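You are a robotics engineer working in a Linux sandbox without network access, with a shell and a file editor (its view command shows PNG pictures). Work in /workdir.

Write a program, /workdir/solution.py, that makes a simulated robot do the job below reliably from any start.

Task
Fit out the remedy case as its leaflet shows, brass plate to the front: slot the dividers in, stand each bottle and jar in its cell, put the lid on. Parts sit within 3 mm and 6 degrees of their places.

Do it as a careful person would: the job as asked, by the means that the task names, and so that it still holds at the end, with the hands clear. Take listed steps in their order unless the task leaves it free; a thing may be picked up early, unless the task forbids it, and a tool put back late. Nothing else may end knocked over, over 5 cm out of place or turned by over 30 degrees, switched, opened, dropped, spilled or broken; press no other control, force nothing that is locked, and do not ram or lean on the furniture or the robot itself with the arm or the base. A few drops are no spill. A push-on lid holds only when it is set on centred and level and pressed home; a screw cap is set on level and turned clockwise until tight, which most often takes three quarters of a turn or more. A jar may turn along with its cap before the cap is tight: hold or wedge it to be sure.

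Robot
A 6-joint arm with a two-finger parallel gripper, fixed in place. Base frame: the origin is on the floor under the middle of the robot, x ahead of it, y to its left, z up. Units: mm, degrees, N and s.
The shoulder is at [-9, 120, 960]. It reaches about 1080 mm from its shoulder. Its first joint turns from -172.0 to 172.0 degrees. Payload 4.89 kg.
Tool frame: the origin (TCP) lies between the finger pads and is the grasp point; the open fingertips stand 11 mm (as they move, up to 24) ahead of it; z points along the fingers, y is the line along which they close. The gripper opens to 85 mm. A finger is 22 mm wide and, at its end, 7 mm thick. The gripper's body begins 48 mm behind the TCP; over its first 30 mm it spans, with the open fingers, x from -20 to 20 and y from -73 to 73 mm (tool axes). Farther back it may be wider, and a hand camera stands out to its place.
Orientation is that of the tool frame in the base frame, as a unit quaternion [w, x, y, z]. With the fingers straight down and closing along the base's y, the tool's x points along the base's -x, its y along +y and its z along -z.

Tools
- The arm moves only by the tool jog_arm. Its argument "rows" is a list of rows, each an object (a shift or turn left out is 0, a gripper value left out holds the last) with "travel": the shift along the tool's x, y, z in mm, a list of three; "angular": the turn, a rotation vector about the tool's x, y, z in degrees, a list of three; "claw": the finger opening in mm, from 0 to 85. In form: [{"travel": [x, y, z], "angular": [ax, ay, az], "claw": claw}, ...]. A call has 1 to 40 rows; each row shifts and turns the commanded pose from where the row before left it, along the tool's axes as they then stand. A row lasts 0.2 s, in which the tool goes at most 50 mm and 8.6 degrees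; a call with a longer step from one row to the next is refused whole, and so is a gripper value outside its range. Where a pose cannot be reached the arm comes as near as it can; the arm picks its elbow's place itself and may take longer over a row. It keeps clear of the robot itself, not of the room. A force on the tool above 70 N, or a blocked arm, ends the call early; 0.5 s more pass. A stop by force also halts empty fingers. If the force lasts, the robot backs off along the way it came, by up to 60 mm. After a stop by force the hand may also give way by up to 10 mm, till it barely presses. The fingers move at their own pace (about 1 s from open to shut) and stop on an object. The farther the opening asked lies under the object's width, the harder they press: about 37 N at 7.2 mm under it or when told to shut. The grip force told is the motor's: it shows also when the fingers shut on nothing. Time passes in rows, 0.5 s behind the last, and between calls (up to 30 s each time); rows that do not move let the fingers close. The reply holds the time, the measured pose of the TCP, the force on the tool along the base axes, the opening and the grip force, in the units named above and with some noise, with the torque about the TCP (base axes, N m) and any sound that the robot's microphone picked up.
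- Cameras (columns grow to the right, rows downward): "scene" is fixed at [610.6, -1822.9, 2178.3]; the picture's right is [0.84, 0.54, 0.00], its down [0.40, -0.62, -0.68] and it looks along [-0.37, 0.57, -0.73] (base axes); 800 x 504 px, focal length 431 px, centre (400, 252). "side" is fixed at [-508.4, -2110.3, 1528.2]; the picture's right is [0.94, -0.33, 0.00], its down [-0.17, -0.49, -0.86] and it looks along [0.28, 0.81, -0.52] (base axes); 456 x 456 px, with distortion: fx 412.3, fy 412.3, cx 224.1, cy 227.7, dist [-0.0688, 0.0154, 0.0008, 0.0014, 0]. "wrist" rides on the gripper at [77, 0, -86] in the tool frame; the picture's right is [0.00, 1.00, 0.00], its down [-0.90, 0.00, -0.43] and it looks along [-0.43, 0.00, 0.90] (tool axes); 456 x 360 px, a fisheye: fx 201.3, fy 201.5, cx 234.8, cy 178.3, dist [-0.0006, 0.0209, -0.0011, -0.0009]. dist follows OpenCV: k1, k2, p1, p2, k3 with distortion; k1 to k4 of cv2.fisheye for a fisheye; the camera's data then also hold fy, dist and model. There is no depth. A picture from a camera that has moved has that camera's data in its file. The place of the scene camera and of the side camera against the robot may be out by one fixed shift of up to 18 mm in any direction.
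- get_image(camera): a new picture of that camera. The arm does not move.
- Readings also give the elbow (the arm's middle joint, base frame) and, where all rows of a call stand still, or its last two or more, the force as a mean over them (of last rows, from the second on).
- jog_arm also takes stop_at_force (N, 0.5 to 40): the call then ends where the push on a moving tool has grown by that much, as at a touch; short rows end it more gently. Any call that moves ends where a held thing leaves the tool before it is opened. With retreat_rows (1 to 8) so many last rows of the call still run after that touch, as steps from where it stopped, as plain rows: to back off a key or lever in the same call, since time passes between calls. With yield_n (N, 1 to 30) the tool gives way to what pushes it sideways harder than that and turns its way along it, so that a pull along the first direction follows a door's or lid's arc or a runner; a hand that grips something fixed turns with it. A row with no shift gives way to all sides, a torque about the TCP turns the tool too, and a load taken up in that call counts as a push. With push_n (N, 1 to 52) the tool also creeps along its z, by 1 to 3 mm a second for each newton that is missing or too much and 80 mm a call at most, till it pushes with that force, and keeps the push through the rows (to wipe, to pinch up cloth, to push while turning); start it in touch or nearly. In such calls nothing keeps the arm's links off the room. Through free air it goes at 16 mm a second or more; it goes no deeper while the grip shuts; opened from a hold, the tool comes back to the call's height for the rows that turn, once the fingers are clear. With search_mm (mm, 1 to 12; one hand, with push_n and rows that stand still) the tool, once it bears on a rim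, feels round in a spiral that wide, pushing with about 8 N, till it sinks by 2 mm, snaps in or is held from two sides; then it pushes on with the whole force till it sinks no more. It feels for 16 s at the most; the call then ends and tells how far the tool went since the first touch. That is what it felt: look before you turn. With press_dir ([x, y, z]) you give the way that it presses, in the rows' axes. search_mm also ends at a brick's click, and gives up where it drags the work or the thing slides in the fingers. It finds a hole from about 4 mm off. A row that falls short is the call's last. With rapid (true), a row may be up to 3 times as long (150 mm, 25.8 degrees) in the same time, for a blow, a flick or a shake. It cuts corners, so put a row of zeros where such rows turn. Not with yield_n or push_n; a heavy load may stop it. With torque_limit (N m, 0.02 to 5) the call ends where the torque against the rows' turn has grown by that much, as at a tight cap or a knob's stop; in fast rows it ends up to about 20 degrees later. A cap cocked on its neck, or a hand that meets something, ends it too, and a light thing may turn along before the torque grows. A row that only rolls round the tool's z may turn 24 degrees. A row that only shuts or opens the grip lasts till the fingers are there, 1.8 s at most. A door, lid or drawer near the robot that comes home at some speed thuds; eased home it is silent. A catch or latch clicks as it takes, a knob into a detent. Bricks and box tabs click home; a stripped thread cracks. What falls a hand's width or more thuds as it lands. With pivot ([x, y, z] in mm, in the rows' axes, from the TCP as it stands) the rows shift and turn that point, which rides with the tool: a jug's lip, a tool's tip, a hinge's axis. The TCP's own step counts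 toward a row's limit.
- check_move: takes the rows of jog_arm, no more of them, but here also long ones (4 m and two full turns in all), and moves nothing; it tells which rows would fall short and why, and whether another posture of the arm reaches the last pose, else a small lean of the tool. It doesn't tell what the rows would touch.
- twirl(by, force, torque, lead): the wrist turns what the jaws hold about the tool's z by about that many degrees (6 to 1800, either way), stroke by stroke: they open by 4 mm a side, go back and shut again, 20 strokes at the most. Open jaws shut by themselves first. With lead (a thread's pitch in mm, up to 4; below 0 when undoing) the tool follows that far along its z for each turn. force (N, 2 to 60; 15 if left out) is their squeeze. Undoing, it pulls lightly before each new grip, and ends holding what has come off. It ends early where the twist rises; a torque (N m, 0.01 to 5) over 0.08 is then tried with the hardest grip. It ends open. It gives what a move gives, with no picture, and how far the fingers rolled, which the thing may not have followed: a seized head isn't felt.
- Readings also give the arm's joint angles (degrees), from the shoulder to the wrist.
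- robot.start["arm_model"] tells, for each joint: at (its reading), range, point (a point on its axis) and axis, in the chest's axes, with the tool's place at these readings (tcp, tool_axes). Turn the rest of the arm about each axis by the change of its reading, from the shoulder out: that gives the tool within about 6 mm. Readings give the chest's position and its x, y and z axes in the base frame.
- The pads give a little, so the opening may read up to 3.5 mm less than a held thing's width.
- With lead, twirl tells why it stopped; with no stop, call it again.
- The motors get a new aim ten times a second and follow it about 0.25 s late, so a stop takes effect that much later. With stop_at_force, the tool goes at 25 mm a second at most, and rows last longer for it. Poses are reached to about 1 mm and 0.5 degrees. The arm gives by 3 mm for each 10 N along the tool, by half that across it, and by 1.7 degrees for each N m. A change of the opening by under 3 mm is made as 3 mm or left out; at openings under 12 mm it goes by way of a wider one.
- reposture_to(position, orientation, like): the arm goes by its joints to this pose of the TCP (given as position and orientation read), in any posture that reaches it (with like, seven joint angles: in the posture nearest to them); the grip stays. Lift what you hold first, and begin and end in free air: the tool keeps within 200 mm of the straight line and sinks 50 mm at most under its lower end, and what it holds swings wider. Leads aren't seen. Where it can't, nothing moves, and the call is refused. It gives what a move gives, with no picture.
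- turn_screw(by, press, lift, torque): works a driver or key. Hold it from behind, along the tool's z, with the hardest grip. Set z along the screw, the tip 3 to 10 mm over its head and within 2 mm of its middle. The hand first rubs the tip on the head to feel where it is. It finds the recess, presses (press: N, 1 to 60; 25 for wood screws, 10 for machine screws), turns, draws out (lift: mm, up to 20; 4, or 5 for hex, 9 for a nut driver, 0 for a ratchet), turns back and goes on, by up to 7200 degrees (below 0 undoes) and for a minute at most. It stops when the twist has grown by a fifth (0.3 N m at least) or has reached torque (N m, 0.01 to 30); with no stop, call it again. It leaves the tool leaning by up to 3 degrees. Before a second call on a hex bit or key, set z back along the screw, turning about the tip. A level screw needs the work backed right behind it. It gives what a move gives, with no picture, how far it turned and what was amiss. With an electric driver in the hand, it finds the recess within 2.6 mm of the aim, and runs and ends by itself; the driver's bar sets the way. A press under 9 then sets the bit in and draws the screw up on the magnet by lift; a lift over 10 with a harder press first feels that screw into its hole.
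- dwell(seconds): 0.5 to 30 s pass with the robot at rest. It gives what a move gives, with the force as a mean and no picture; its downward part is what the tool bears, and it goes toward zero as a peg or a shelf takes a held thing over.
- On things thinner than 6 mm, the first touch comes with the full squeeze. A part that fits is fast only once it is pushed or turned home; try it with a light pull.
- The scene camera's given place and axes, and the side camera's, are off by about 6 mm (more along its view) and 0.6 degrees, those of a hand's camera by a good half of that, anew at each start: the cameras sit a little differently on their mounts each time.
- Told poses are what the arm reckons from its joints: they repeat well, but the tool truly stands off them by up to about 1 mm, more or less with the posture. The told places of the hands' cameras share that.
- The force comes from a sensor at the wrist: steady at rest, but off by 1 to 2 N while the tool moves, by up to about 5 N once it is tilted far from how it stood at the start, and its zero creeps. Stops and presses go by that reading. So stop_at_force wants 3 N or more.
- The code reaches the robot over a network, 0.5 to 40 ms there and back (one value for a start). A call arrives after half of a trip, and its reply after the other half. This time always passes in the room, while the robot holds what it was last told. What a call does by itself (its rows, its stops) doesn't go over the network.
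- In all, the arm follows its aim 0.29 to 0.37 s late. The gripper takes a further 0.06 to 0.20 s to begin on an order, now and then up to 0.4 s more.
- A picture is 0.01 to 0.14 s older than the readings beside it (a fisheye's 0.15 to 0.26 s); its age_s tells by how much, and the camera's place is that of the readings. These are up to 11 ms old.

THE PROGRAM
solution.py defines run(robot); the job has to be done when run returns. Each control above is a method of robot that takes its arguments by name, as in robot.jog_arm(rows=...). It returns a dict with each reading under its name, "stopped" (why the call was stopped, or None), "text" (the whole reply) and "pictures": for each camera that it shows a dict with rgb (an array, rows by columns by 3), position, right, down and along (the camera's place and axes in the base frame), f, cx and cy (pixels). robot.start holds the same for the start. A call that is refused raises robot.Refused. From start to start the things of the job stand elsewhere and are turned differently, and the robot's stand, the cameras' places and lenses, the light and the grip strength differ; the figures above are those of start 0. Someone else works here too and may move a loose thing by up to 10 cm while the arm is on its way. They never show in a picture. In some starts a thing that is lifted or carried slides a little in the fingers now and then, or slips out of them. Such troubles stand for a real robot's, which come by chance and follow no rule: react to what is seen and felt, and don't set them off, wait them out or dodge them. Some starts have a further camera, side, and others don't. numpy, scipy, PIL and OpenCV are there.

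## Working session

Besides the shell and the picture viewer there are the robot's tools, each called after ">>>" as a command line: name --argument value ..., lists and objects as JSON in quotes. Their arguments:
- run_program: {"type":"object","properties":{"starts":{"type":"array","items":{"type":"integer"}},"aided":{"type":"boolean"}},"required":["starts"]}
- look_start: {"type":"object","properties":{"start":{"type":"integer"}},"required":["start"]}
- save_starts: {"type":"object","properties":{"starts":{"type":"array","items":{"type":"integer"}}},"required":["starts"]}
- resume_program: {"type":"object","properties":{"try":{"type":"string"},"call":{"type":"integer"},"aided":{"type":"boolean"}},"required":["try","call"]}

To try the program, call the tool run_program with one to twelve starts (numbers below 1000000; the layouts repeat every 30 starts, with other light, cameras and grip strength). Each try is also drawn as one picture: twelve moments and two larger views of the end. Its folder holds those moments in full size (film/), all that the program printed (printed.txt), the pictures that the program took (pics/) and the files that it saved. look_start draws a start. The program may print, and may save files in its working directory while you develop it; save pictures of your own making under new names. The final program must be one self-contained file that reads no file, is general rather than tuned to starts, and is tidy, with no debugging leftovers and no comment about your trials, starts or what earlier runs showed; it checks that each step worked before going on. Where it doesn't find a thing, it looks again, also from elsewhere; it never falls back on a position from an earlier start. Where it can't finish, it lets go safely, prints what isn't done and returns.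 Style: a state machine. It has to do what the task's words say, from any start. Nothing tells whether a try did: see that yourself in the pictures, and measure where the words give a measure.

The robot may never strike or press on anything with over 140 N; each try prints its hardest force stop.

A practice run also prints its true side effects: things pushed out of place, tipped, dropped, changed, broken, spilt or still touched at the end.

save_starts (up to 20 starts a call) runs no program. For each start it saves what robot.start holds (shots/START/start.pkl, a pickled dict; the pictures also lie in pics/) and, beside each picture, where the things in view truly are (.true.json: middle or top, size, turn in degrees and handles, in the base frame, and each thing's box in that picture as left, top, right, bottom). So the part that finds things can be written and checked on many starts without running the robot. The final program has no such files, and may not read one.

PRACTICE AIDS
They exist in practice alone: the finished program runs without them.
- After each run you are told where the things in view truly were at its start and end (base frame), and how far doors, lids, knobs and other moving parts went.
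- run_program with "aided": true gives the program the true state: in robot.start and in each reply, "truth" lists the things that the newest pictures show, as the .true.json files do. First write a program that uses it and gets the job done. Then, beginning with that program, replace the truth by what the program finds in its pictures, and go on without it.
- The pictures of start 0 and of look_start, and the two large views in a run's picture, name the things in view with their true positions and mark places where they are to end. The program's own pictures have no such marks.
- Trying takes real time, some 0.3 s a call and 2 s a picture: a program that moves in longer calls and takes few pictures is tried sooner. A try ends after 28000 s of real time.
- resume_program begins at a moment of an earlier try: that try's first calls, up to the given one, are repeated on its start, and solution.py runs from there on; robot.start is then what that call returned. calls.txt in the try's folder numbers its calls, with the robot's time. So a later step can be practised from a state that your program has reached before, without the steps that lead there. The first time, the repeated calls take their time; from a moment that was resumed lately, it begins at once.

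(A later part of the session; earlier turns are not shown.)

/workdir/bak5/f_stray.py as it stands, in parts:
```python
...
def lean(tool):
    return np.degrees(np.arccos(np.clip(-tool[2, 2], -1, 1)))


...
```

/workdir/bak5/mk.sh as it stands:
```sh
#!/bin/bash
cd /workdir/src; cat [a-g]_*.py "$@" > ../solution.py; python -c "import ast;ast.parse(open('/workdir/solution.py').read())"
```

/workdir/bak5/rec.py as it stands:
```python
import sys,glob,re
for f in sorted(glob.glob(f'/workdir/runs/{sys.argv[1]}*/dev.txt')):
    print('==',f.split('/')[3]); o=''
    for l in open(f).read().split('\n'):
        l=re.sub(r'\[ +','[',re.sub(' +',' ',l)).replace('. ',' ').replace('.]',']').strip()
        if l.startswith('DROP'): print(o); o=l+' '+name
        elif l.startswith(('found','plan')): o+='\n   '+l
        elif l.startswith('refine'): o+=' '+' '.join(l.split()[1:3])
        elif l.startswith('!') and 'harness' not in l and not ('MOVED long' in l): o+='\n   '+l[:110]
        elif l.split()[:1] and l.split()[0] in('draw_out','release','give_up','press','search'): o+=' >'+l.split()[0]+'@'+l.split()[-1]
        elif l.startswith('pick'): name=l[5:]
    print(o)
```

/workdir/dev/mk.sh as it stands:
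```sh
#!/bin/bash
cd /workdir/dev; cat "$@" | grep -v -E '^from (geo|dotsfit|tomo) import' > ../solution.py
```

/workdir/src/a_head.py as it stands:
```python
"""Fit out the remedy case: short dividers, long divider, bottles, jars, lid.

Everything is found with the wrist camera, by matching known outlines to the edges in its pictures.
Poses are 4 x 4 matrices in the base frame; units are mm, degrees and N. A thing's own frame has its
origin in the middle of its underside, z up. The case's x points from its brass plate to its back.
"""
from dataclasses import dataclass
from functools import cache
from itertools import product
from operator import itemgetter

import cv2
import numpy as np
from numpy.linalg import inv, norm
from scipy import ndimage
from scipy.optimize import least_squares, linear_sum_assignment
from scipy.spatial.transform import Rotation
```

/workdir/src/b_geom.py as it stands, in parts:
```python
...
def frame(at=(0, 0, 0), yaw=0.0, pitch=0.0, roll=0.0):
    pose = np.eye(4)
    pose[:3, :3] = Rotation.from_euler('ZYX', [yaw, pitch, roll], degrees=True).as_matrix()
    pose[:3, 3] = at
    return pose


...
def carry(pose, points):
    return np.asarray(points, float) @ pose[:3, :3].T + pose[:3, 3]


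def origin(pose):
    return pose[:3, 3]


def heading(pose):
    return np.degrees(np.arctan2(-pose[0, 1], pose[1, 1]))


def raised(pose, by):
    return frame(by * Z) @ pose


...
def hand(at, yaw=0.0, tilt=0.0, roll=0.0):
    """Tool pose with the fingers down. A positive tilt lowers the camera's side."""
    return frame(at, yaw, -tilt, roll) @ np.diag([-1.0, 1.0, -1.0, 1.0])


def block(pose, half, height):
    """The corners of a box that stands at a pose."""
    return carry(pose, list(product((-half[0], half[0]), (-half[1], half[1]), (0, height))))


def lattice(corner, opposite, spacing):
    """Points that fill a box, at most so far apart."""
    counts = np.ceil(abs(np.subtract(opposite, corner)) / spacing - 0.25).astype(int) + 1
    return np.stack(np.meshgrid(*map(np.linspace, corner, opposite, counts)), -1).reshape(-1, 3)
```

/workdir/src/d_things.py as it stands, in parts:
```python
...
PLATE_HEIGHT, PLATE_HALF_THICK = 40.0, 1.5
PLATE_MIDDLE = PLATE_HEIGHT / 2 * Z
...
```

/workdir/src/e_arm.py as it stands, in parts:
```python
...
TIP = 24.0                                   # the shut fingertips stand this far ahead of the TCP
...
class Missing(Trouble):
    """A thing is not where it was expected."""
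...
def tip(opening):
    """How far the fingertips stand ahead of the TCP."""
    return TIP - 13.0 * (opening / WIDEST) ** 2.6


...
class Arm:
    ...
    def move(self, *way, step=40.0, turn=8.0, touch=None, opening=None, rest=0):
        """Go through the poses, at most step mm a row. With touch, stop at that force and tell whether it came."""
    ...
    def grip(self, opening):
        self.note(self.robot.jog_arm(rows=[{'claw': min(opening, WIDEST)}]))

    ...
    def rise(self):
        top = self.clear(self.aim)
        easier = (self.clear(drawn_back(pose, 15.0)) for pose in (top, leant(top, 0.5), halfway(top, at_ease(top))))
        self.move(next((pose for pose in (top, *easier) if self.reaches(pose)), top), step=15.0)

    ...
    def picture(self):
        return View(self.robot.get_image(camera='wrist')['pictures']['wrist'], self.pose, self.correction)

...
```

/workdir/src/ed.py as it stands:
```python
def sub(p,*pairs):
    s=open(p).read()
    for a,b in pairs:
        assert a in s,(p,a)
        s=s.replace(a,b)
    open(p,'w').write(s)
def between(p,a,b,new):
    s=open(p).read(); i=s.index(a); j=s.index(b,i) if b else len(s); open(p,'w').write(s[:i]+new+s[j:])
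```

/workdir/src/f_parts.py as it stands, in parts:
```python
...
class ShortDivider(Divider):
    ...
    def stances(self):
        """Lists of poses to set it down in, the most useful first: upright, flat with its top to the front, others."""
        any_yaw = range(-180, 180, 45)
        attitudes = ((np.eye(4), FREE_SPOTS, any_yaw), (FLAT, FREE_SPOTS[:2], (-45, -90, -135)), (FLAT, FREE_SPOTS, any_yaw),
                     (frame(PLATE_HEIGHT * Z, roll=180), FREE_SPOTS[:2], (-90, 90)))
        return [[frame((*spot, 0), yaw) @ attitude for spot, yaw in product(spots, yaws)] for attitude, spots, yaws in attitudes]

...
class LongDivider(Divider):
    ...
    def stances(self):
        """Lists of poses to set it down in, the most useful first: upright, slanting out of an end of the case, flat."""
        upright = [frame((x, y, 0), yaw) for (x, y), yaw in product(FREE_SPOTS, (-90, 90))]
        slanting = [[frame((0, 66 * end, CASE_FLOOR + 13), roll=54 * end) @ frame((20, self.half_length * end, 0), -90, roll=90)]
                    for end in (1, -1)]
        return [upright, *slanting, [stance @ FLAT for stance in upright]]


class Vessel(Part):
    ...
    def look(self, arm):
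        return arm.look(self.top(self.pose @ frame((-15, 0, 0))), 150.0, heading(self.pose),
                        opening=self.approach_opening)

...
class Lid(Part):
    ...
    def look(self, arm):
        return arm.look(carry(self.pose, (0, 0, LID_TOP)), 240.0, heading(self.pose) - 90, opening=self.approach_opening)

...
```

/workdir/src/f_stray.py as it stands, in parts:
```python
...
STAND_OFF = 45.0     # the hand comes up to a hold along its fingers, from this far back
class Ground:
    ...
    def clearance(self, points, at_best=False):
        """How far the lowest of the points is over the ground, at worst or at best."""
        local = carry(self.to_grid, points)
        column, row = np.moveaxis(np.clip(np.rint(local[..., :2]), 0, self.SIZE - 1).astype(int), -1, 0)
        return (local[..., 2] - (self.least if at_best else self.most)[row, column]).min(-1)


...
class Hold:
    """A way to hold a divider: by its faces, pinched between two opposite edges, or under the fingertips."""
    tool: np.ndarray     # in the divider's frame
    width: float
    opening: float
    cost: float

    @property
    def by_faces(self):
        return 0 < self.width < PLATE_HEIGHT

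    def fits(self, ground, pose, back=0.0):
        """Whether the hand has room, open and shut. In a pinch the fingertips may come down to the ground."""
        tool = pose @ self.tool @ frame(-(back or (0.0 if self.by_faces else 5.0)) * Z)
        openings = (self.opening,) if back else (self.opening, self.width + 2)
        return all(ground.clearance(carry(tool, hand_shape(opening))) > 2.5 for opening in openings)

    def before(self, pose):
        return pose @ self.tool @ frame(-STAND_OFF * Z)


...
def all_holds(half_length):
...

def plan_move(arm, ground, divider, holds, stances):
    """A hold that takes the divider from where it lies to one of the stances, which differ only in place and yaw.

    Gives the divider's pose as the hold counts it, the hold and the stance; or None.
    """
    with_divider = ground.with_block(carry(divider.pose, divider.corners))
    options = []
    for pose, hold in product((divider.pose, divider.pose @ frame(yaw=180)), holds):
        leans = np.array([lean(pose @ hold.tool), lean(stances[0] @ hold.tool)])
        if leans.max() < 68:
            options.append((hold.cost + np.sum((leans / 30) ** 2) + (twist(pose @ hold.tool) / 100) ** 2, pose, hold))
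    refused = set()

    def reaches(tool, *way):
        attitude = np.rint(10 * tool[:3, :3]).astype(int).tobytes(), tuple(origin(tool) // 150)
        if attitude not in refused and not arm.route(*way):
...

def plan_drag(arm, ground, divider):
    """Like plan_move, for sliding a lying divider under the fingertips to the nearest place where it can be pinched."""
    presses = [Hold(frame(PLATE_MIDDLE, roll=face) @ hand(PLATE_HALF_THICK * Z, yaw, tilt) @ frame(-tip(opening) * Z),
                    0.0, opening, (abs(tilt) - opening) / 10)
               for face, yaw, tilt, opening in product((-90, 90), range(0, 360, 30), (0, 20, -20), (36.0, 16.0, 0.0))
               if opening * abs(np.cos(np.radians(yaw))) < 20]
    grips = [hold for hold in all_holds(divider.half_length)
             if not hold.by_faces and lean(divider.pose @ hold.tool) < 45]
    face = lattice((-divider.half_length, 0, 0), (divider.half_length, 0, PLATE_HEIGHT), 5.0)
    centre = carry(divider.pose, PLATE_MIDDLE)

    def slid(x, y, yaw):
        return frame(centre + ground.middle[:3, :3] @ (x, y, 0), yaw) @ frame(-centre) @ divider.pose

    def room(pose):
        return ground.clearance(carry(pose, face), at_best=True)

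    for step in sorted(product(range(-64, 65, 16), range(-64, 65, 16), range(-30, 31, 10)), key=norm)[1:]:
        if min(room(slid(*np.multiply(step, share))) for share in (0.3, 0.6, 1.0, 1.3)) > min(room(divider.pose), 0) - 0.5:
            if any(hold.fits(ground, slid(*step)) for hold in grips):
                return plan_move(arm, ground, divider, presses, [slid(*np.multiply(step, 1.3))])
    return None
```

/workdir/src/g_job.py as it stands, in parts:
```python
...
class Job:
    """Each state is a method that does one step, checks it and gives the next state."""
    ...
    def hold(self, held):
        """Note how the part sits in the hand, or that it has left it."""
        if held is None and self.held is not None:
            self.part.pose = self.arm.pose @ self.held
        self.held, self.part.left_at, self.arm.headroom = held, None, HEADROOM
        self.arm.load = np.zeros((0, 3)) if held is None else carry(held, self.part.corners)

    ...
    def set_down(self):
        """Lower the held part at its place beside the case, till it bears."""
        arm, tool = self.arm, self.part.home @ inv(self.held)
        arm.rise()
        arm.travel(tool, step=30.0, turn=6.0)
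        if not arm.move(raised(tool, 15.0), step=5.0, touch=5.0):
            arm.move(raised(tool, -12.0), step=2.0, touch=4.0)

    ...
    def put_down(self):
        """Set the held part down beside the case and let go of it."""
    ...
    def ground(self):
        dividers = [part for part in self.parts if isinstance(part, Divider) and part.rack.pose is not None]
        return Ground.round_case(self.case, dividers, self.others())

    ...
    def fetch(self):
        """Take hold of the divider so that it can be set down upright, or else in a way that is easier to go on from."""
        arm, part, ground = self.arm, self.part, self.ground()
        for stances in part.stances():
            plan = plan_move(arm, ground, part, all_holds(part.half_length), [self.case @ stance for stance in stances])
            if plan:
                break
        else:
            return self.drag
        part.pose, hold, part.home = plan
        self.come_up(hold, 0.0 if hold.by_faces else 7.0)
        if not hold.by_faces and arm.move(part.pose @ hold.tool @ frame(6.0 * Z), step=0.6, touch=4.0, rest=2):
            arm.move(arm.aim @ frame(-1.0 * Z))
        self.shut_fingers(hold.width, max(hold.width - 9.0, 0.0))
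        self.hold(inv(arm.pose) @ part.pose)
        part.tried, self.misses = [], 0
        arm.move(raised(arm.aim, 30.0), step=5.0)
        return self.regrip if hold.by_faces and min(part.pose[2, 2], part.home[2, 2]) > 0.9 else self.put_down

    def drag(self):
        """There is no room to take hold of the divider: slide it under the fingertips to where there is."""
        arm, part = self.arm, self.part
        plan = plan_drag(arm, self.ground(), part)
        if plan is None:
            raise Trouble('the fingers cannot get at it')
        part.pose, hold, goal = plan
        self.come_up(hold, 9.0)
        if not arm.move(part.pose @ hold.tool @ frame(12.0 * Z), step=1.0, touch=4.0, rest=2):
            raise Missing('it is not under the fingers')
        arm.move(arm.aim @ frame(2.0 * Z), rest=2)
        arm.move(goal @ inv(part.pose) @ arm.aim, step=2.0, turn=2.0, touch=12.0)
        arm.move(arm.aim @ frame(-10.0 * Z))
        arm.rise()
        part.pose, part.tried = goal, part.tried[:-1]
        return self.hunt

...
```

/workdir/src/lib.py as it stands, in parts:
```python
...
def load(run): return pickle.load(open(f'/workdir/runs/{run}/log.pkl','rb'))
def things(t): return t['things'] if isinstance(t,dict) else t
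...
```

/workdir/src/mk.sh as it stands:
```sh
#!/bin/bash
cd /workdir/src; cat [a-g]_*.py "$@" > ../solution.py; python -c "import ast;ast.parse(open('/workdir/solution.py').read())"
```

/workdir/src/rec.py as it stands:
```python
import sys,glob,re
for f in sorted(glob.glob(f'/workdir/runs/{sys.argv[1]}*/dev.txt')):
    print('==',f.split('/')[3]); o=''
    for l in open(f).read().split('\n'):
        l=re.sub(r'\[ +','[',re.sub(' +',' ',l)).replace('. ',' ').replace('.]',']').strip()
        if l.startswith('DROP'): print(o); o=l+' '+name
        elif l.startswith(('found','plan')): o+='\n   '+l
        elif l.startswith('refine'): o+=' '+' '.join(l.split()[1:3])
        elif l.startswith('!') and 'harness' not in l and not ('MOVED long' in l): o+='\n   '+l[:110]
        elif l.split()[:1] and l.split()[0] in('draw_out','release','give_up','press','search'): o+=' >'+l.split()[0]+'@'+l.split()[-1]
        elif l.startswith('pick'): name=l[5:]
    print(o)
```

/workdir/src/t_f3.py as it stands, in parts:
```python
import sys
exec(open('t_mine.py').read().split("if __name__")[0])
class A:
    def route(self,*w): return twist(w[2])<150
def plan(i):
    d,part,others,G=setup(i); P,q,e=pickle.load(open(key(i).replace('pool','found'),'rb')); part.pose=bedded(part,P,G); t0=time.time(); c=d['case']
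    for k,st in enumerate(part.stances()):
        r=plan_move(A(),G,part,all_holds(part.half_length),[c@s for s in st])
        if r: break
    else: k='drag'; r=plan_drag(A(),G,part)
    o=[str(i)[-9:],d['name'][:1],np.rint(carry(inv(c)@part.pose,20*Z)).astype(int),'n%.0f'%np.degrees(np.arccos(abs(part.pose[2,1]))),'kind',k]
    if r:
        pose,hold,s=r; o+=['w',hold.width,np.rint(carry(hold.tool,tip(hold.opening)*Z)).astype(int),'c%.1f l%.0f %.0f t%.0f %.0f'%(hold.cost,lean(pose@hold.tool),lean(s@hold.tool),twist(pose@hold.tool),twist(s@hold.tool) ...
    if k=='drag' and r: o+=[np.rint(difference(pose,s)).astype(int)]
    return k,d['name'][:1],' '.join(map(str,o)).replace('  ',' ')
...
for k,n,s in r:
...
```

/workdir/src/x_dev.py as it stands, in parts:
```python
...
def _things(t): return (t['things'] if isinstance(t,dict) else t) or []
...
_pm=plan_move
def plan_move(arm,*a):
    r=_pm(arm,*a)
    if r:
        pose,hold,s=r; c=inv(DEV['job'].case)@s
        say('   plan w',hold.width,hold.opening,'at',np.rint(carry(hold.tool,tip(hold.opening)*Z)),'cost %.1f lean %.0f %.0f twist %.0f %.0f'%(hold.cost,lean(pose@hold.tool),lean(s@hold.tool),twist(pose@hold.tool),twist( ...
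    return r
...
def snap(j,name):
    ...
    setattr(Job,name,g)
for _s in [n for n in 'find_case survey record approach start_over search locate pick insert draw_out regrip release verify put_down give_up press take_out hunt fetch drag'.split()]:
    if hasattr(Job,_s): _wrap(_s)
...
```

```bash
cd /workdir/src; for s in 108 92 99; do python rec.py 024_start$s | cut -c1-170 | head -64; done
```

```text
== 024_start108
 >release@109.7 >release@159.7
DROP case short divider 3 t 178.5 #48 0.96
   found [-3 4 36] normal 33 up 107 true [0.4 -0.1 -0.4] tilt 105
   plan w 0.0 36.0 at [0 -2 20] cost -3.6 lean 33 33 twist 53 44 to [-3 4 36] up -0.3 #58 0.99
   found [-1 3 37] normal 34 up 106 true [-0.1 -0.2 -1.2] tilt 106
   plan w 0.0 36.0 at [0 -2 20] cost -3.6 lean 34 34 twist 36 42 to [-1 3 37] up -0.3 #68 0.97
   found [-2 2 37] normal 35 up 106 true [0.3 0.1 -1.2] tilt 105
   plan w 40.0 46.0 at [-11 -3 20] cost 3.5 lean 16 21 twist 49 38 to [-100 0 8] up 0.0 #78 0.78
   found [-98 1 2] normal 0 up 90 true [0.7 0.5 0.7] tilt 90
   plan w 81.0 85.0 at [0 3 16] cost 4.1 lean 30 60 twist 66 153 to [-100 0 20] up 1.0 #88 0.66
   found [-114 -14 1] normal 0 up 90 true [-1 -0.6 0.5] tilt 90
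   plan w 81.0 85.0 at [0 3 11] cost 3.9 lean 30 60 twist 43 129 to [-100 0 20] up 1.0 #98 0.90
   found [-100 1 20] normal 89 up 1 true [0.7 -0 -0 ] tilt 0
   plan w 3.2 20.0 at [0 0 16] cost 0.0 lean 1 0 twist 31 11 to [-100 -40 20] up 1.0 >release@668.9
   ! Dropped t 696.8 in pick from pick [-0.2 -0.4 30.2] the part slipped out of the fingers
   ! trouble the part slipped out of the fingers #115 0.54
   found [30 313 26] normal 87 up 5 true [0.5 1.2 -2.4] tilt 0
   plan w 3.2 20.0 at [0 0 16] cost 0.0 lean 5 0 twist 32 10 to [-100 -40 20] up 1.0
DROP way short divider 4 t 687.4 #125 0.42 #129 0.47
   found [23 177 32] normal 87 up 4 true [-0.9 0.4 2.6] tilt 1
   plan w 3.2 20.0 at [0 0 16] cost 0.0 lean 4 0 twist 26 10 to [-100 -40 20] up 1.0 >release@897.6
DROP rackroll long divider t 918.0 #146 0.51
   found [171 253 -2] normal 15 up 105 true [-0.5 -0.3 0.8] tilt 106
   ! trouble the fingers cannot get at it #156 0.44 #160 0.45
   found [172 252 -3] normal 14 up 104 true [0.5 -0.2 -0.1] tilt 106
   ! trouble the fingers cannot get at it #170 0.40 #174 0.41
   found [170 254 -2] normal 16 up 106 true [-0.5 -0.5 1.3] tilt 106
   ! trouble the fingers cannot get at it #184 0.32 #188 0.34
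   found [156 252 3] normal 21 up 69 true [-0.1 0.5 -17.4] tilt 106
   ! trouble the fingers cannot get at it #198 0.30 #202 0.29
   found [172 291 -0] normal 13 up 103 true [-38.4 -2.1 2 ] tilt 106
   ! trouble the fingers cannot get at it #212 0.29 #216 0.33
   found [186 218 8] normal 54 up 36 true [36.3 15.6 -0.7] tilt 106
   plan w 3.2 20.0 at [-35 0 16] cost 0.3 lean 36 0 twist 82 79 to [-100 0 20] up 1.0
   ! trouble the fingers shut to 0 mm #226 0.29 #230 0.30
   found [146 249 11] normal 13 up 77 true [-2.4 -7.3 -24.6] tilt 108
   plan w 0.0 16.0 at [0 2 20] cost 0.4 lean 7 7 twist 24 23 to [146 229 11] up 0.2 #240 0.30 #244 0.31
   found [154 253 5] normal 27 up 63 true [-1.1 -0.1 -16.1] tilt 108
   ! trouble the fingers cannot get at it #254 0.30 #258 0.28
   found [168 214 0] normal 18 up 108 true [38.6 -2.2 0.7] tilt 108
   ! trouble the fingers cannot get at it #268 0.28 #272 0.32
   found [185 204 9] normal 56 up 34 true [-50.4 -14.7 -0.9] tilt 108
   plan w 3.2 20.0 at [0 0 16] cost 0.0 lean 34 0 twist 82 76 to [-100 0 20] up 1.0
   ! trouble the fingers shut to 0 mm #282 0.29 #286 0.31
   found [192 173 7] normal 57 up 33 true [81.9 16 -2.4] tilt 108
   plan w 3.2 20.0 at [0 0 16] cost 0.0 lean 33 0 twist 84 76 to [-100 0 20] up 1.0
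   ! trouble the fingers shut to 0 mm >give_up@1940.7
== 024_start92

DROP case short divider 1 t 80.0 #34 0.53
   found [1 -61 30] normal 88 up 2 true [1 -0.9 -0.6] tilt 0
   plan w 3.2 20.0 at [0 0 16] cost 0.0 lean 2 0 twist 3 5 to [-100 -40 20] up 1.0 >draw_out@187.6 >release@230.6
DROP rack short divider 2 t 249.6 #54 0.42
   found [32 248 14] normal 0 up 90 true [-0.1 0.9 2.8] tilt 90
   plan w 81.0 85.0 at [0 3 11] cost 3.9 lean 30 60 twist 118 149 to [-100 0 20] up 1.0 #64 0.32
   found [-101 0 23] normal 84 up 7 true [-0 20.1 -23.4] tilt 90
   plan w 3.2 20.0 at [0 0 16] cost 0.0 lean 7 0 twist 55 6 to [-100 -40 20] up 1.0
   ! trouble the fingers shut to 0 mm #74 0.26
   found [-99 -1 21] normal 84 up 6 true [-2.5 -20.7 -22.5] tilt 90
   plan w 3.2 20.0 at [0 0 16] cost 0.0 lean 6 0 twist 56 6 to [-100 -40 20] up 1.0
   ! trouble the fingers shut to 0 mm #84 0.26 #88 0.32
   found [24 248 14] normal 0 up 90 true [7.8 -7.9 24.6] tilt 0
   plan w 81.0 85.0 at [-0 -2 20] cost 2.0 lean 0 0 twist 114 6 to [-100 -40 8] up 0.0
   ! trouble the fingers shut to 71 mm #98 0.25
   found [5 229 15] normal 0 up 90 true [42.8 7.9 28.4] tilt 0
   plan w 40.0 52.0 at [-10 -2 20] cost 0.2 lean 0 0 twist 67 52 to [-100 -40 8] up 0.0
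   ! trouble the fingers shut to 31 mm #108 0.26
   found [24 216 14] normal 0 up 90 true [7.6 7.9 -57.5] tilt 0
   plan w 40.0 52.0 at [10 -2 20] cost 0.2 lean 0 0 twist 23 141 to [-100 -40 8] up 0.0
   ! trouble the fingers shut to 31 mm #118 0.23
   found [45 234 15] normal 0 up 90 true [40 -7.9 12 ] tilt 0
   plan w 40.0 52.0 at [-10 -2 20] cost 0.2 lean 0 0 twist 66 124 to [-100 -0 8] up 0.0
   ! trouble the fingers shut to 31 mm #128 0.24 #132 0.30
   found [-199 -49 9] normal 78 up 12 true [-33.9 81.8 9.5] tilt 90
   plan w 3.2 20.0 at [0 0 16] cost 0.0 lean 12 0 twist 86 6 to [-100 -40 20] up 1.0
   ! trouble the fingers shut to 0 mm #142 0.23 #146 0.42
   found [-201 -70 30] normal 88 up 94 true [-22.3 85.7 54.9] tilt 90
   plan w 3.2 20.0 at [8 0 20] cost 0.0 lean 49 45 twist 97 45 to [-100 -40 20] up 1.0
   ! trouble the fingers shut to 0 mm #156 0.24 #160 0.39
   found [-201 -66 10] normal 86 up 5 true [-51.3 84.2 0.1] tilt 90
   plan w 3.2 20.0 at [0 0 16] cost 0.0 lean 5 0 twist 86 6 to [-100 -40 20] up 1.0
   ! trouble the fingers shut to 0 mm #170 0.21 #174 0.32
   found [-199 -31 13] normal 79 up 14 true [13.9 -82 6.5] tilt 90
   plan w 3.2 20.0 at [0 0 16] cost 0.0 lean 14 0 twist 85 6 to [-100 -40 20] up 1.0
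   ! trouble the fingers shut to 0 mm >give_up@1073.1
== 024_start99
 >release@110.6 >release@160.6
DROP wayroll short divider 3 t 178.5 #48 0.60
   found [28 160 10] normal 24 up 114 true [-0.6 -1.2 1.2] tilt 114
   plan w 81.0 85.0 at [0 7 21] cost 4.1 lean 36 60 twist 82 136 to [-100 -0 8] up 0.0 #58 1.03
   found [-99 2 2] normal 0 up 90 true [-0.2 -0.5 0.2] tilt 90
   plan w 40.0 52.0 at [-10 -2 20] cost 0.2 lean 0 0 twist 40 48 to [-100 -40 8] up 0.0 #68 0.93
   found [-99 -40 1] normal 0 up 90 true [0.1 -0.5 0 ] tilt 90
   plan w 81.0 85.0 at [0 3 16] cost 4.1 lean 30 60 twist 52 135 to [-100 -0 20] up 1.0 #78 0.85
   found [-100 -0 20] normal 90 up 0 true [-0.2 0.3 -1.2] tilt 0
   plan w 3.2 20.0 at [0 0 16] cost 0.0 lean 0 0 twist 38 3 to [-100 -40 20] up 1.0 >release@536.9 >release@589.3
DROP rackroll long divider t 610.5 #102 0.37 #106 0.38
   found [115 245 21] normal 90 up 1 true [-0.6 -0.7 -1.6] tilt 0
   plan w 3.2 20.0 at [-67 0 25] cost 1.7 lean 15 15 twist 77 91 to [100 0 20] up 1.0 >release@778.7
```

```bash
cd /workdir/src; mkdir -p ../bak6; cp [a-g]_*.py ../bak6/; python - <<'E'
from ed import *
between('f_stray.py','def plan_drag(',None,'''def pushes(half_length, lying):
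    """Holds with the shut fingers on the ground just beside the middle of an edge."""
    for side, yaw, slope, roll in product(range(0, 360, 90), range(0, 360, 90), (0, 20), (0, -20, 20)):
        tool = frame(pitch=slope, roll=roll) @ hand((0, 0, 0), yaw)
        tips = carry(tool, block(frame(TIP * Z), (11, 7), 0))
        lowest = tips[tips[:, 2] < tips[:, 2].min() + 1]
        back = lowest[:, 0].max() + 4.0 + (PLATE_HEIGHT / 2 if side % 180 else half_length)
        at = -np.array([back, lowest[:, 1].mean(), lowest[0, 2] + PLATE_HALF_THICK])
        yield Hold(lying @ frame(yaw=side) @ frame(at) @ tool, 0.0, 0.0, abs(roll) / 10)


def presses(lying):
    """Holds with both fingertips on the upper face."""
    for yaw, tilt, opening in product(range(0, 360, 30), (0, 20, -20), (36.0, 16.0, 0.0)):
        if opening * abs(np.cos(np.radians(yaw))) < 20:
            tool = lying @ hand(PLATE_HALF_THICK * Z, yaw, tilt) @ frame(-tip(opening) * Z)
            yield Hold(tool, 0.0, opening, (abs(tilt) - opening) / 10, bite=2.0)


def plan_slide(arm, ground, divider):
    """Like plan_move, for sliding a lying divider to a nearby place where it can be pinched.

    It is pushed by an edge or, where there is no room beside it, drawn along under the fingertips.
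    """
    pose, half_length = divider.pose, divider.half_length
    centre, lying = carry(pose, PLATE_MIDDLE), frame(PLATE_MIDDLE, roll=-90 * np.sign(pose[2, 1]))
    grips = [hold for hold in all_holds(half_length) if not hold.by_faces and lean(pose @ hold.tool) < 45]
    face = lattice((-half_length, 0, 0), (half_length, 0, PLATE_HEIGHT), 5.0)

    def slid(step, share):
        x, y, yaw = np.multiply(step, share)
        return frame(centre + ground.middle[:3, :3] @ (x, y, 0), yaw) @ frame(-centre) @ pose

    def room(pose):
        return ground.clearance(carry(pose, face), at_best=True)

    def goals(yaws):
        for step in sorted(product(range(-96, 97, 16), range(-64, 65, 16), yaws), key=norm)[1:]:
            way = [slid(step, share) for share in np.linspace(0, 1 + 10 / norm(step), 6)]
            if min(map(room, way)) > min(room(pose), 0) - 0.5 and any(hold.fits(ground, slid(step, 1)) for hold in grips):
                yield way[-1]

    def leads_to(goal, hold):
        wanted, pushed = carry(goal, PLATE_MIDDLE) - centre, centre - carry(pose @ hold.tool, TIP * Z)
        return hold.bite > 0 or wanted @ pushed > 0.85 * norm(wanted) * norm(pushed)

    for holds, yaws in ((list(pushes(half_length, lying)), [0]), (list(presses(lying)), range(-30, 31, 10))):
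        for goal in islice(goals(yaws), 8):
            plan = plan_move(arm, ground, divider, [hold for hold in holds if leads_to(goal, hold)], [goal], either_way=False)
            if plan:
                return plan
    return None
''')
sub('f_stray.py',('''    cost: float

''','''    cost: float
    bite: float = -1.0   # how far the fingertips go on once they have come down on something

'''),('or under the fingertips."""\n    tool','or with the fingertips alone."""\n    tool'),
('def plan_move(arm, ground, divider, holds, stances):','def plan_move(arm, ground, divider, holds, stances, either_way=True):'),
('product((divider.pose, divider.pose @ frame(yaw=180)), holds)','product((divider.pose, divider.pose @ frame(yaw=180))[:1 + either_way], holds)'),
("    Gives the divider's pose as the hold counts it,","    Its faces are alike, so it may count as lying either way round. Gives its pose as counted,"))
sub('a_head.py',('import product','import islice, product'))
sub('g_job.py',('plan_drag','plan_slide'),('self.drag','self.slide'),('def drag(','def slide('),
('slide it under the fingertips to where','slide it to where'),
('arm.move(arm.aim @ frame(-1.0 * Z))','arm.move(arm.aim @ frame(hold.bite * Z))'),
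("            raise Missing('it is not under the fingers')","            raise Missing('there is nothing under the fingers')"),
('arm.move(arm.aim @ frame(2.0 * Z), rest=2)','arm.move(arm.aim @ frame(hold.bite * Z), rest=2)'))
sub('x_dev.py',('fetch drag','fetch slide'),('def plan_move(arm,*a):\n    r=_pm(arm,*a)','def plan_move(arm,*a,**k):\n    r=_pm(arm,*a,**k)'))
sub('t_f3.py',('plan_drag','plan_slide'))
E
time python t_f3.py | cut -c1-150
```

```text
Counter({(0, 's'): 81, (1, 's'): 28, (0, 'l'): 18, ('drag', 's'): 9, (1, 'l'): 6, ('drag', 'l'): 3, (2, 'l'): 1, (2, 's'): 1})
1 s [ 0 52 12] n0 kind drag w 0.0 [ 0 2 20] c-3.6 l0 0 t12 2 [ 40  0 22  0 -13  0]
3 l [127 260 33] n90 kind 0 w 3.2 [ 0 0 16] c0.0 l0 0 t59 73
8 l [171 251 -3] n17 kind 1 w 40.0 [ 0 -2 20] c1.0 l17 54 t70 117
9 l [178 254 -4] n17 kind drag w 0.0 [ 0  2 -14] c0.0 l37 37 t43 43 [ 1 8 25 0 0 0]
10 s [-1 53 12] n0 kind drag
12 l [126 251 24] n88 kind 0 w 3.2 [ 0 0 16] c0.0 l2 0 t67 80
16 l [ 8 -30 61] n89 kind 0 w 3.2 [ 3 0 17] c0.0 l4 15 t75 73
17 l [134 249 32] n85 kind 0 w 3.2 [ 0 0 16] c0.0 l5 0 t65 77
22 l [111 215 20] n88 kind 0 w 3.2 [ 0 0 16] c0.0 l2 0 t70 82
23 l [131 258 28] n89 kind 0 w 3.2 [ 0 0 16] c0.0 l3 0 t66 81
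26 l [128 256 31] n89 kind 0 w 3.2 [ 0 0 16] c0.0 l1 0 t72 88
29 l [ 6 -40 65] n89 kind 0 w 3.2 [-3 0 17] c0.0 l5 15 t90 88
33 l [ 12 -12 57] n90 kind 0 w 3.2 [ 0 0 16] c0.0 l14 0 t87 85
35 s [ 6 72 37] n35 kind drag w 0.0 [ 0 -2 20] c-1.6 l35 35 t36 43 [ -6 -4  1 -11 16 -4]
36 l [167 252  0] n26 kind 1 w 40.0 [-25 -2 20] c1.2 l26 54 t74 116
t101', 7) l [13 -2 71] n88 kind 0 w 3.2 [ 0 0 16] c0.0 l4 0 t81 79
t103', 2) l [-1 22 65] n90 kind 0 w 3.2 [ 0 0 16] c0.0 l9 0 t86 85
100', 11) l [178 250 -4] n20 kind drag w 0.0 [ 0 -2 -14] c0.0 l40 40 t47 47 [ 0 -9 24 0 0 0]
100', 12) l [177 250 -4] n19 kind 2 w 40.0 [94 -3 20] c5.8 l14 54 t61 104
100', 13) l [177 248 -2] n19 kind 1 w 40.0 [ 0 -2 20] c0.0 l19 54 t67 121
100', 17) l [178 248 -2] n18 kind 1 w 40.0 [ 0 -2 20] c1.0 l18 54 t67 120
t102', 0) s [-1 -4 12] n0 kind drag w 0.0 [ 0 2 20] c-3.6 l0 0 t3 17 [-7 0 1 0 20 0]
t102', 1) s [-1 -4 11] nnan kind drag w 0.0 [ 0 2 20] c-3.6 l0 0 t2 18 [-7 0 1 0 20 0]
t102', 2) s [-1 -4 12] nnan kind drag w 0.0 [ 0 -2 20] c-3.6 l0 0 t3 17 [ 7  0  1  0 -20  0]
t105', 1) s [-101  1  20] n90 kind 2 w 81.0 [ 0 5 27] c4.0 l45 45 t48 47
rt94', 0) s [-10 75 37] n37 kind drag w 0.0 [ 0 2 20] c-3.6 l37 37 t41 37 [ 5  4  1 12 -16 -1]
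t94', 10) l [ 3 -2 70] n88 kind 0 w 3.2 [ 0 0 16] c0.0 l3 0 t83 81
rt92', 4) s [-38 -18 33] n78 kind drag
rt90', 6) l [127 251 33] n87 kind 0 w 3.2 [ 0 0 16] c0.0 l3 0 t66 76
rt90', 7) l [-100  1  20] n90 kind 0 w 3.2 [ 0 0 16] c0.0 l0 0 t76 76
t100', 6) s [ 0 42 12] n0 kind drag w 0.0 [ 0 2 20] c-3.6 l0 0 t8 5 [ 27  0 11  0 -15  0]
100', 17) l [ 98 250 10] n0 kind drag w 0.0 [-116  -2  20] c0.0 l0 0 t55 57 [42 0 0 0 0 0]
100', 18) l [ 0 128 96] n51 kind 0 w 3.2 [62 0 20] c0.7 l58 45 t59 83
100', 19) l [61 43 44] n0 kind 1 w 40.0 [50 -2 20] c0.8 l0 54 t72 120
t101', 3) l [100 250 17] n8 kind 1 w 40.0 [ 0 -2 20] c0.0 l8 54 t67 88
t101', 4) l [ 1 126 89] n51 kind 0 w 3.2 [29 0 18] c0.3 l67 30 t67 81
t101', 5) l [100  6 20] n89 kind 0 w 3.2 [ 0 0 16] c0.0 l1 0 t82 80
t105', 3) l [127 249 29] n78 kind 0 w 3.2 [ 0 0 16] c0.0 l12 0 t63 72/workdir/src/t_f3.py:11: RuntimeWarning: invalid value encountered in arccos
  o=[str(i)[-9:],d['name'][:1],np.rint(carry(inv(c)@part.pose,20*Z)).astype(int),'n%.0f'%np.degrees(np.arccos(abs(part.pose[2,1]))),'kind',k]
/workdir/src/t_f3.py:11: RuntimeWarning: invalid value encountered in arccos
  o=[str(i)[-9:],d['name'][:1],np.rint(carry(inv(c)@part.pose,20*Z)).astype(int),'n%.0f'%np.degrees(np.arccos(abs(part.pose[2,1]))),'kind',k]

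real	0m52.424s
user	1m40.211s
sys	0m2.049s
```

```bash
cd /workdir/src; cat > t_up.py <<'E'
exec(open('lib.py').read())
import sys
for f in sorted(glob.glob(f'/workdir/runs/{sys.argv[1]}_start*/snap.pkl')):
    S=pickle.load(open(f,'rb'))
    for i,s in enumerate(S[:-2]):
        if s['state']!='put_down' or s['n']>3: continue
        p=s['parts'][s['n']]; held=s['job']['held']; tool=p['home']@inv(held)
        if abs(p['home'][2,2])<0.9 or s['arm']['opening']<60: continue
        left=S[i+1]['parts'][s['n']]['pose']; q=S[i+2]['parts'][s['n']]['pose']; w=tool[:3,2]*(1,1,0); w/=norm(w)
        print(f.split('/')[3],'open %.1f'%s['arm']['opening'],'lean %.0f'%lean(tool),'tip',np.rint(carry(inv(held),12*Z))[1:],'left dz %.1f fw %.1f'%((left[2,3]-p['home'][2,3]),(origin(left)-origin(p['home']))@w),'-> up %.1f'%q[2,2],'fwd %.0f'%((carry(q,20*Z)-origin(p['home']))@w))
E
python t_up.py '02[0-4]'
```

```text
021_start100 open 80.8 lean 60 tip [ 5. 12.] left dz 1.6 fw 0.3 -> up 0.0 fwd -22
021_start100 open 80.8 lean 60 tip [ 5. 12.] left dz -0.9 fw 0.5 -> up 1.0 fwd 0
021_start100 open 80.8 lean 60 tip [ 5. 12.] left dz 1.8 fw -0.5 -> up 0.0 fwd -23
021_start100 open 80.8 lean 60 tip [ 5. 11.] left dz 0.6 fw -0.2 -> up 1.0 fwd -1
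021_start102 open 81.1 lean 0 tip [ 0. 21.] left dz 11.4 fw 0.5 -> up -0.0 fwd -38
021_start105 open 80.7 lean 60 tip [ 5. 12.] left dz 0.9 fw 0.2 -> up 1.0 fwd 0
021_start105 open 80.7 lean 60 tip [ 5. 11.] left dz 0.7 fw 0.1 -> up 1.0 fwd 0
021_start94 open 80.9 lean 60 tip [ 4. 11.] left dz 0.1 fw 0.7 -> up 1.0 fwd 2
021_start94 open 80.9 lean 60 tip [ 3. 11.] left dz -0.4 fw 0.7 -> up 1.0 fwd 2
021_start99 open 80.7 lean 60 tip [ 5. 12.] left dz 0.9 fw -0.0 -> up 1.0 fwd -1
023_start100 open 80.8 lean 15 tip [-7. 10.] left dz 1.4 fw -0.5 -> up -0.0 fwd 23
023_start100 open 80.8 lean 60 tip [ 5. 12.] left dz 1.9 fw 0.6 -> up -0.0 fwd -21
023_start100 open 80.8 lean 60 tip [ 5. 11.] left dz 0.0 fw 1.1 -> up 1.0 fwd 1
023_start100 open 81.3 lean 60 tip [ 5. 11.] left dz 1.9 fw 0.5 -> up 1.0 fwd 0
023_start100 open 80.8 lean 60 tip [ 5. 17.] left dz 1.1 fw 0.3 -> up 1.0 fwd -0
023_start101 open 80.7 lean 15 tip [ 6. 10.] left dz 1.3 fw -0.4 -> up 1.0 fwd -0
023_start97 open 80.8 lean 60 tip [ 5. 11.] left dz 5.8 fw -0.0 -> up 1.0 fwd -1
023_start97 open 80.8 lean 45 tip [-3. 10.] left dz -1.1 fw 0.9 -> up 0.0 fwd -17
023_start97 open 80.8 lean 60 tip [ 5. 12.] left dz -0.6 fw -0.1 -> up 1.0 fwd -1
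024_start108 open 80.9 lean 60 tip [ 5. 17.] left dz -0.3 fw -0.2 -> up -0.0 fwd -19
024_start108 open 80.9 lean 60 tip [ 5. 12.] left dz 0.5 fw -1.1 -> up 1.0 fwd -1
024_start92 open 80.7 lean 60 tip [ 5. 12.] left dz -2.6 fw 0.2 -> up 1.0 fwd -1
024_start99 open 80.7 lean 60 tip [ 4. 16.] left dz 0.0 fw 0.8 -> up 1.0 fwd 1
```

```bash
cd /workdir/src; python - <<'E'
exec(open('lib.py').read())
L=load('024_start99')
for i in (61,71,81):
    e=L[i]; print(e['tag'],heading(e['case']),[t for t in things(e['truth']) if 'short' in t['name'] and t['centre'][0]<e['case'][0,3]-60])
S=pickle.load(open('/workdir/runs/024_start99/snap.pkl','rb'))
for s in S:
    if s['state']=='fetch': print(s['clock'],s['parts'][s['n']]['pose'][:3].ravel())
E
grep -n "^[0-9]* 7[0-9]\.\|^[0-9]* 6[0-9]\." ../runs/024_start99/calls.txt | head -5; grep -n 't [0-9]' ../runs/024_start99/dev.txt | head -8
```

```text
hunt short divider 3 -15.15669700520786 [{'name': 'short divider', 'centre': [734.0, -118.0, 754.0], 'size': [3.0, 81.0, 40.0], 'yaw': -57.0, 'tilt': 90, 'foot_top_z': [752.0, 755.0]}]
hunt short divider 3 -15.35191068070682 [{'name': 'short divider', 'centre': [722.0, -157.0, 754.0], 'size': [3.0, 81.0, 40.0], 'yaw': -7.0, 'tilt': 90, 'foot_top_z': [752.0, 755.0]}]
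hunt short divider 3 -15.177835675088353 [{'name': 'short divider', 'centre': [732.0, -119.0, 772.0], 'size': [3.0, 81.0, 40.0], 'yaw': -60.0, 'tilt': 0, 'foot_top_z': [752.0, 792.0]}]
221.8 [  0.97  -0.1   -0.24 902.43  -0.26  -0.39  -0.88  20.05  -0.     0.91  -0.41 770.7 ]
308.3 [   0.86   -0.      0.51  723.87    0.51    0.     -0.86 -100.5     0.      1.      0.    754.53]
387.7 [   0.5    -0.     -0.86  739.27   -0.86   -0.     -0.5  -146.84   -0.      1.     -0.    754.53]
468.3 [   0.87   -0.49   -0.    732.39    0.49    0.87   -0.   -119.05    0.      0.      1.    753.23]
689.6 [   0.25   -0.97   -0.01 1001.69    0.97    0.25   -0.     62.78    0.01   -0.01    1.    753.57]
82:82 60.4 s jog_arm
83:83 60.5 s get_image
84:84 60.5 s check_move
85:85 60.6 s check_move
86:86 60.6 s check_move
1:find_case short divider 1 t 0.0
3:survey short divider 1 t 26.6
5:record short divider 1 t 65.8
6:approach short divider 1 t 74.3
7:   grip [14.  0. 40.] tilt 0
8:pick short divider 1 t 79.2
9:insert short divider 1 t 87.3
10:   fit #28  [-0.3  1.6  0.   0.   0.   0. ] 0.84 true [-1.  -1.6 -1.4] tilt 0
```

```bash
cd /workdir/src; cat > x_up.py <<'E'
# ---- harness: stand a flat divider up, again and again
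def _seen(j,near):
    j.arm.picture(); ts=[t for t in _things(DEV['truth']) if 'short' in t['name']]
    return min(ts,key=lambda t:norm(np.array(t['centre'])-near))
def _take(j,k,rng):
    arm,part=j.arm,j.part; st=part.stances(); part.stances=lambda: [st[k]]
    try: r=j.fetch()
    finally: del part.stances
    return j.held is not None
def _loop(j):
    arm,part=j.arm,j.part; rng=np.random.default_rng(0); out=[]
    part.home=j.case@frame((-100,0,0),-45); j.put_down(); up=True
    for n in range(15):
      try:
        if up:
            if not _take(j,1,rng): out.append('noflat'); break
            j.put_down(); arm.look(carry(part.pose,20*Z),200.,heading(j.case))
            t=_seen(j,carry(part.pose,20*Z)); part.pose=frame(np.array(t['centre'])-carry(part.home,20*Z)-0.5*Z)@part.home
        part.pose=frame(np.r_[rng.normal(0,.6,2),0])@part.pose
        if not _take(j,0,rng): up=True; out.append('-'); continue
        v=n%3
        j.set_down(); dz=(arm.pose@j.held)[2,3]-part.home[2,3]
        if v==2: arm.move(arm.aim@frame(0.6*Z))
        arm.grip(85.); j.hold(None); arm.move(arm.aim,rest=3); a=_seen(j,carry(part.pose,20*Z))
        arm.move(arm.aim@frame(-STAND_OFF*Z) if v==0 else raised(arm.aim,STAND_OFF),step=5.0); w=arm.aim[:3,2]*(1,1,0); arm.rise()
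        arm.look(carry(part.pose,20*Z),200.,heading(j.case)); t=_seen(j,carry(part.pose,20*Z)); up=t['tilt']<10
        out.append('v%d dz%.1f %d>%d f%.0f'%(v,dz,a['tilt'],t['tilt'],(t['centre']-origin(part.home))@w))
        part.pose=min((part.home@frame(roll=r) for r in ((0,) if up else (90,-90))),key=lambda p:norm(carry(p,20*Z)-t['centre']))
        part.pose=frame(np.array(t['centre'])-carry(part.pose,20*Z))@part.pose
      except Trouble as e: out.append(str(e)); break
    print(' | '.join(out))
Job.insert=_loop
E
./mk.sh x_dev.py x_up.py
```

```text
(no output)
```

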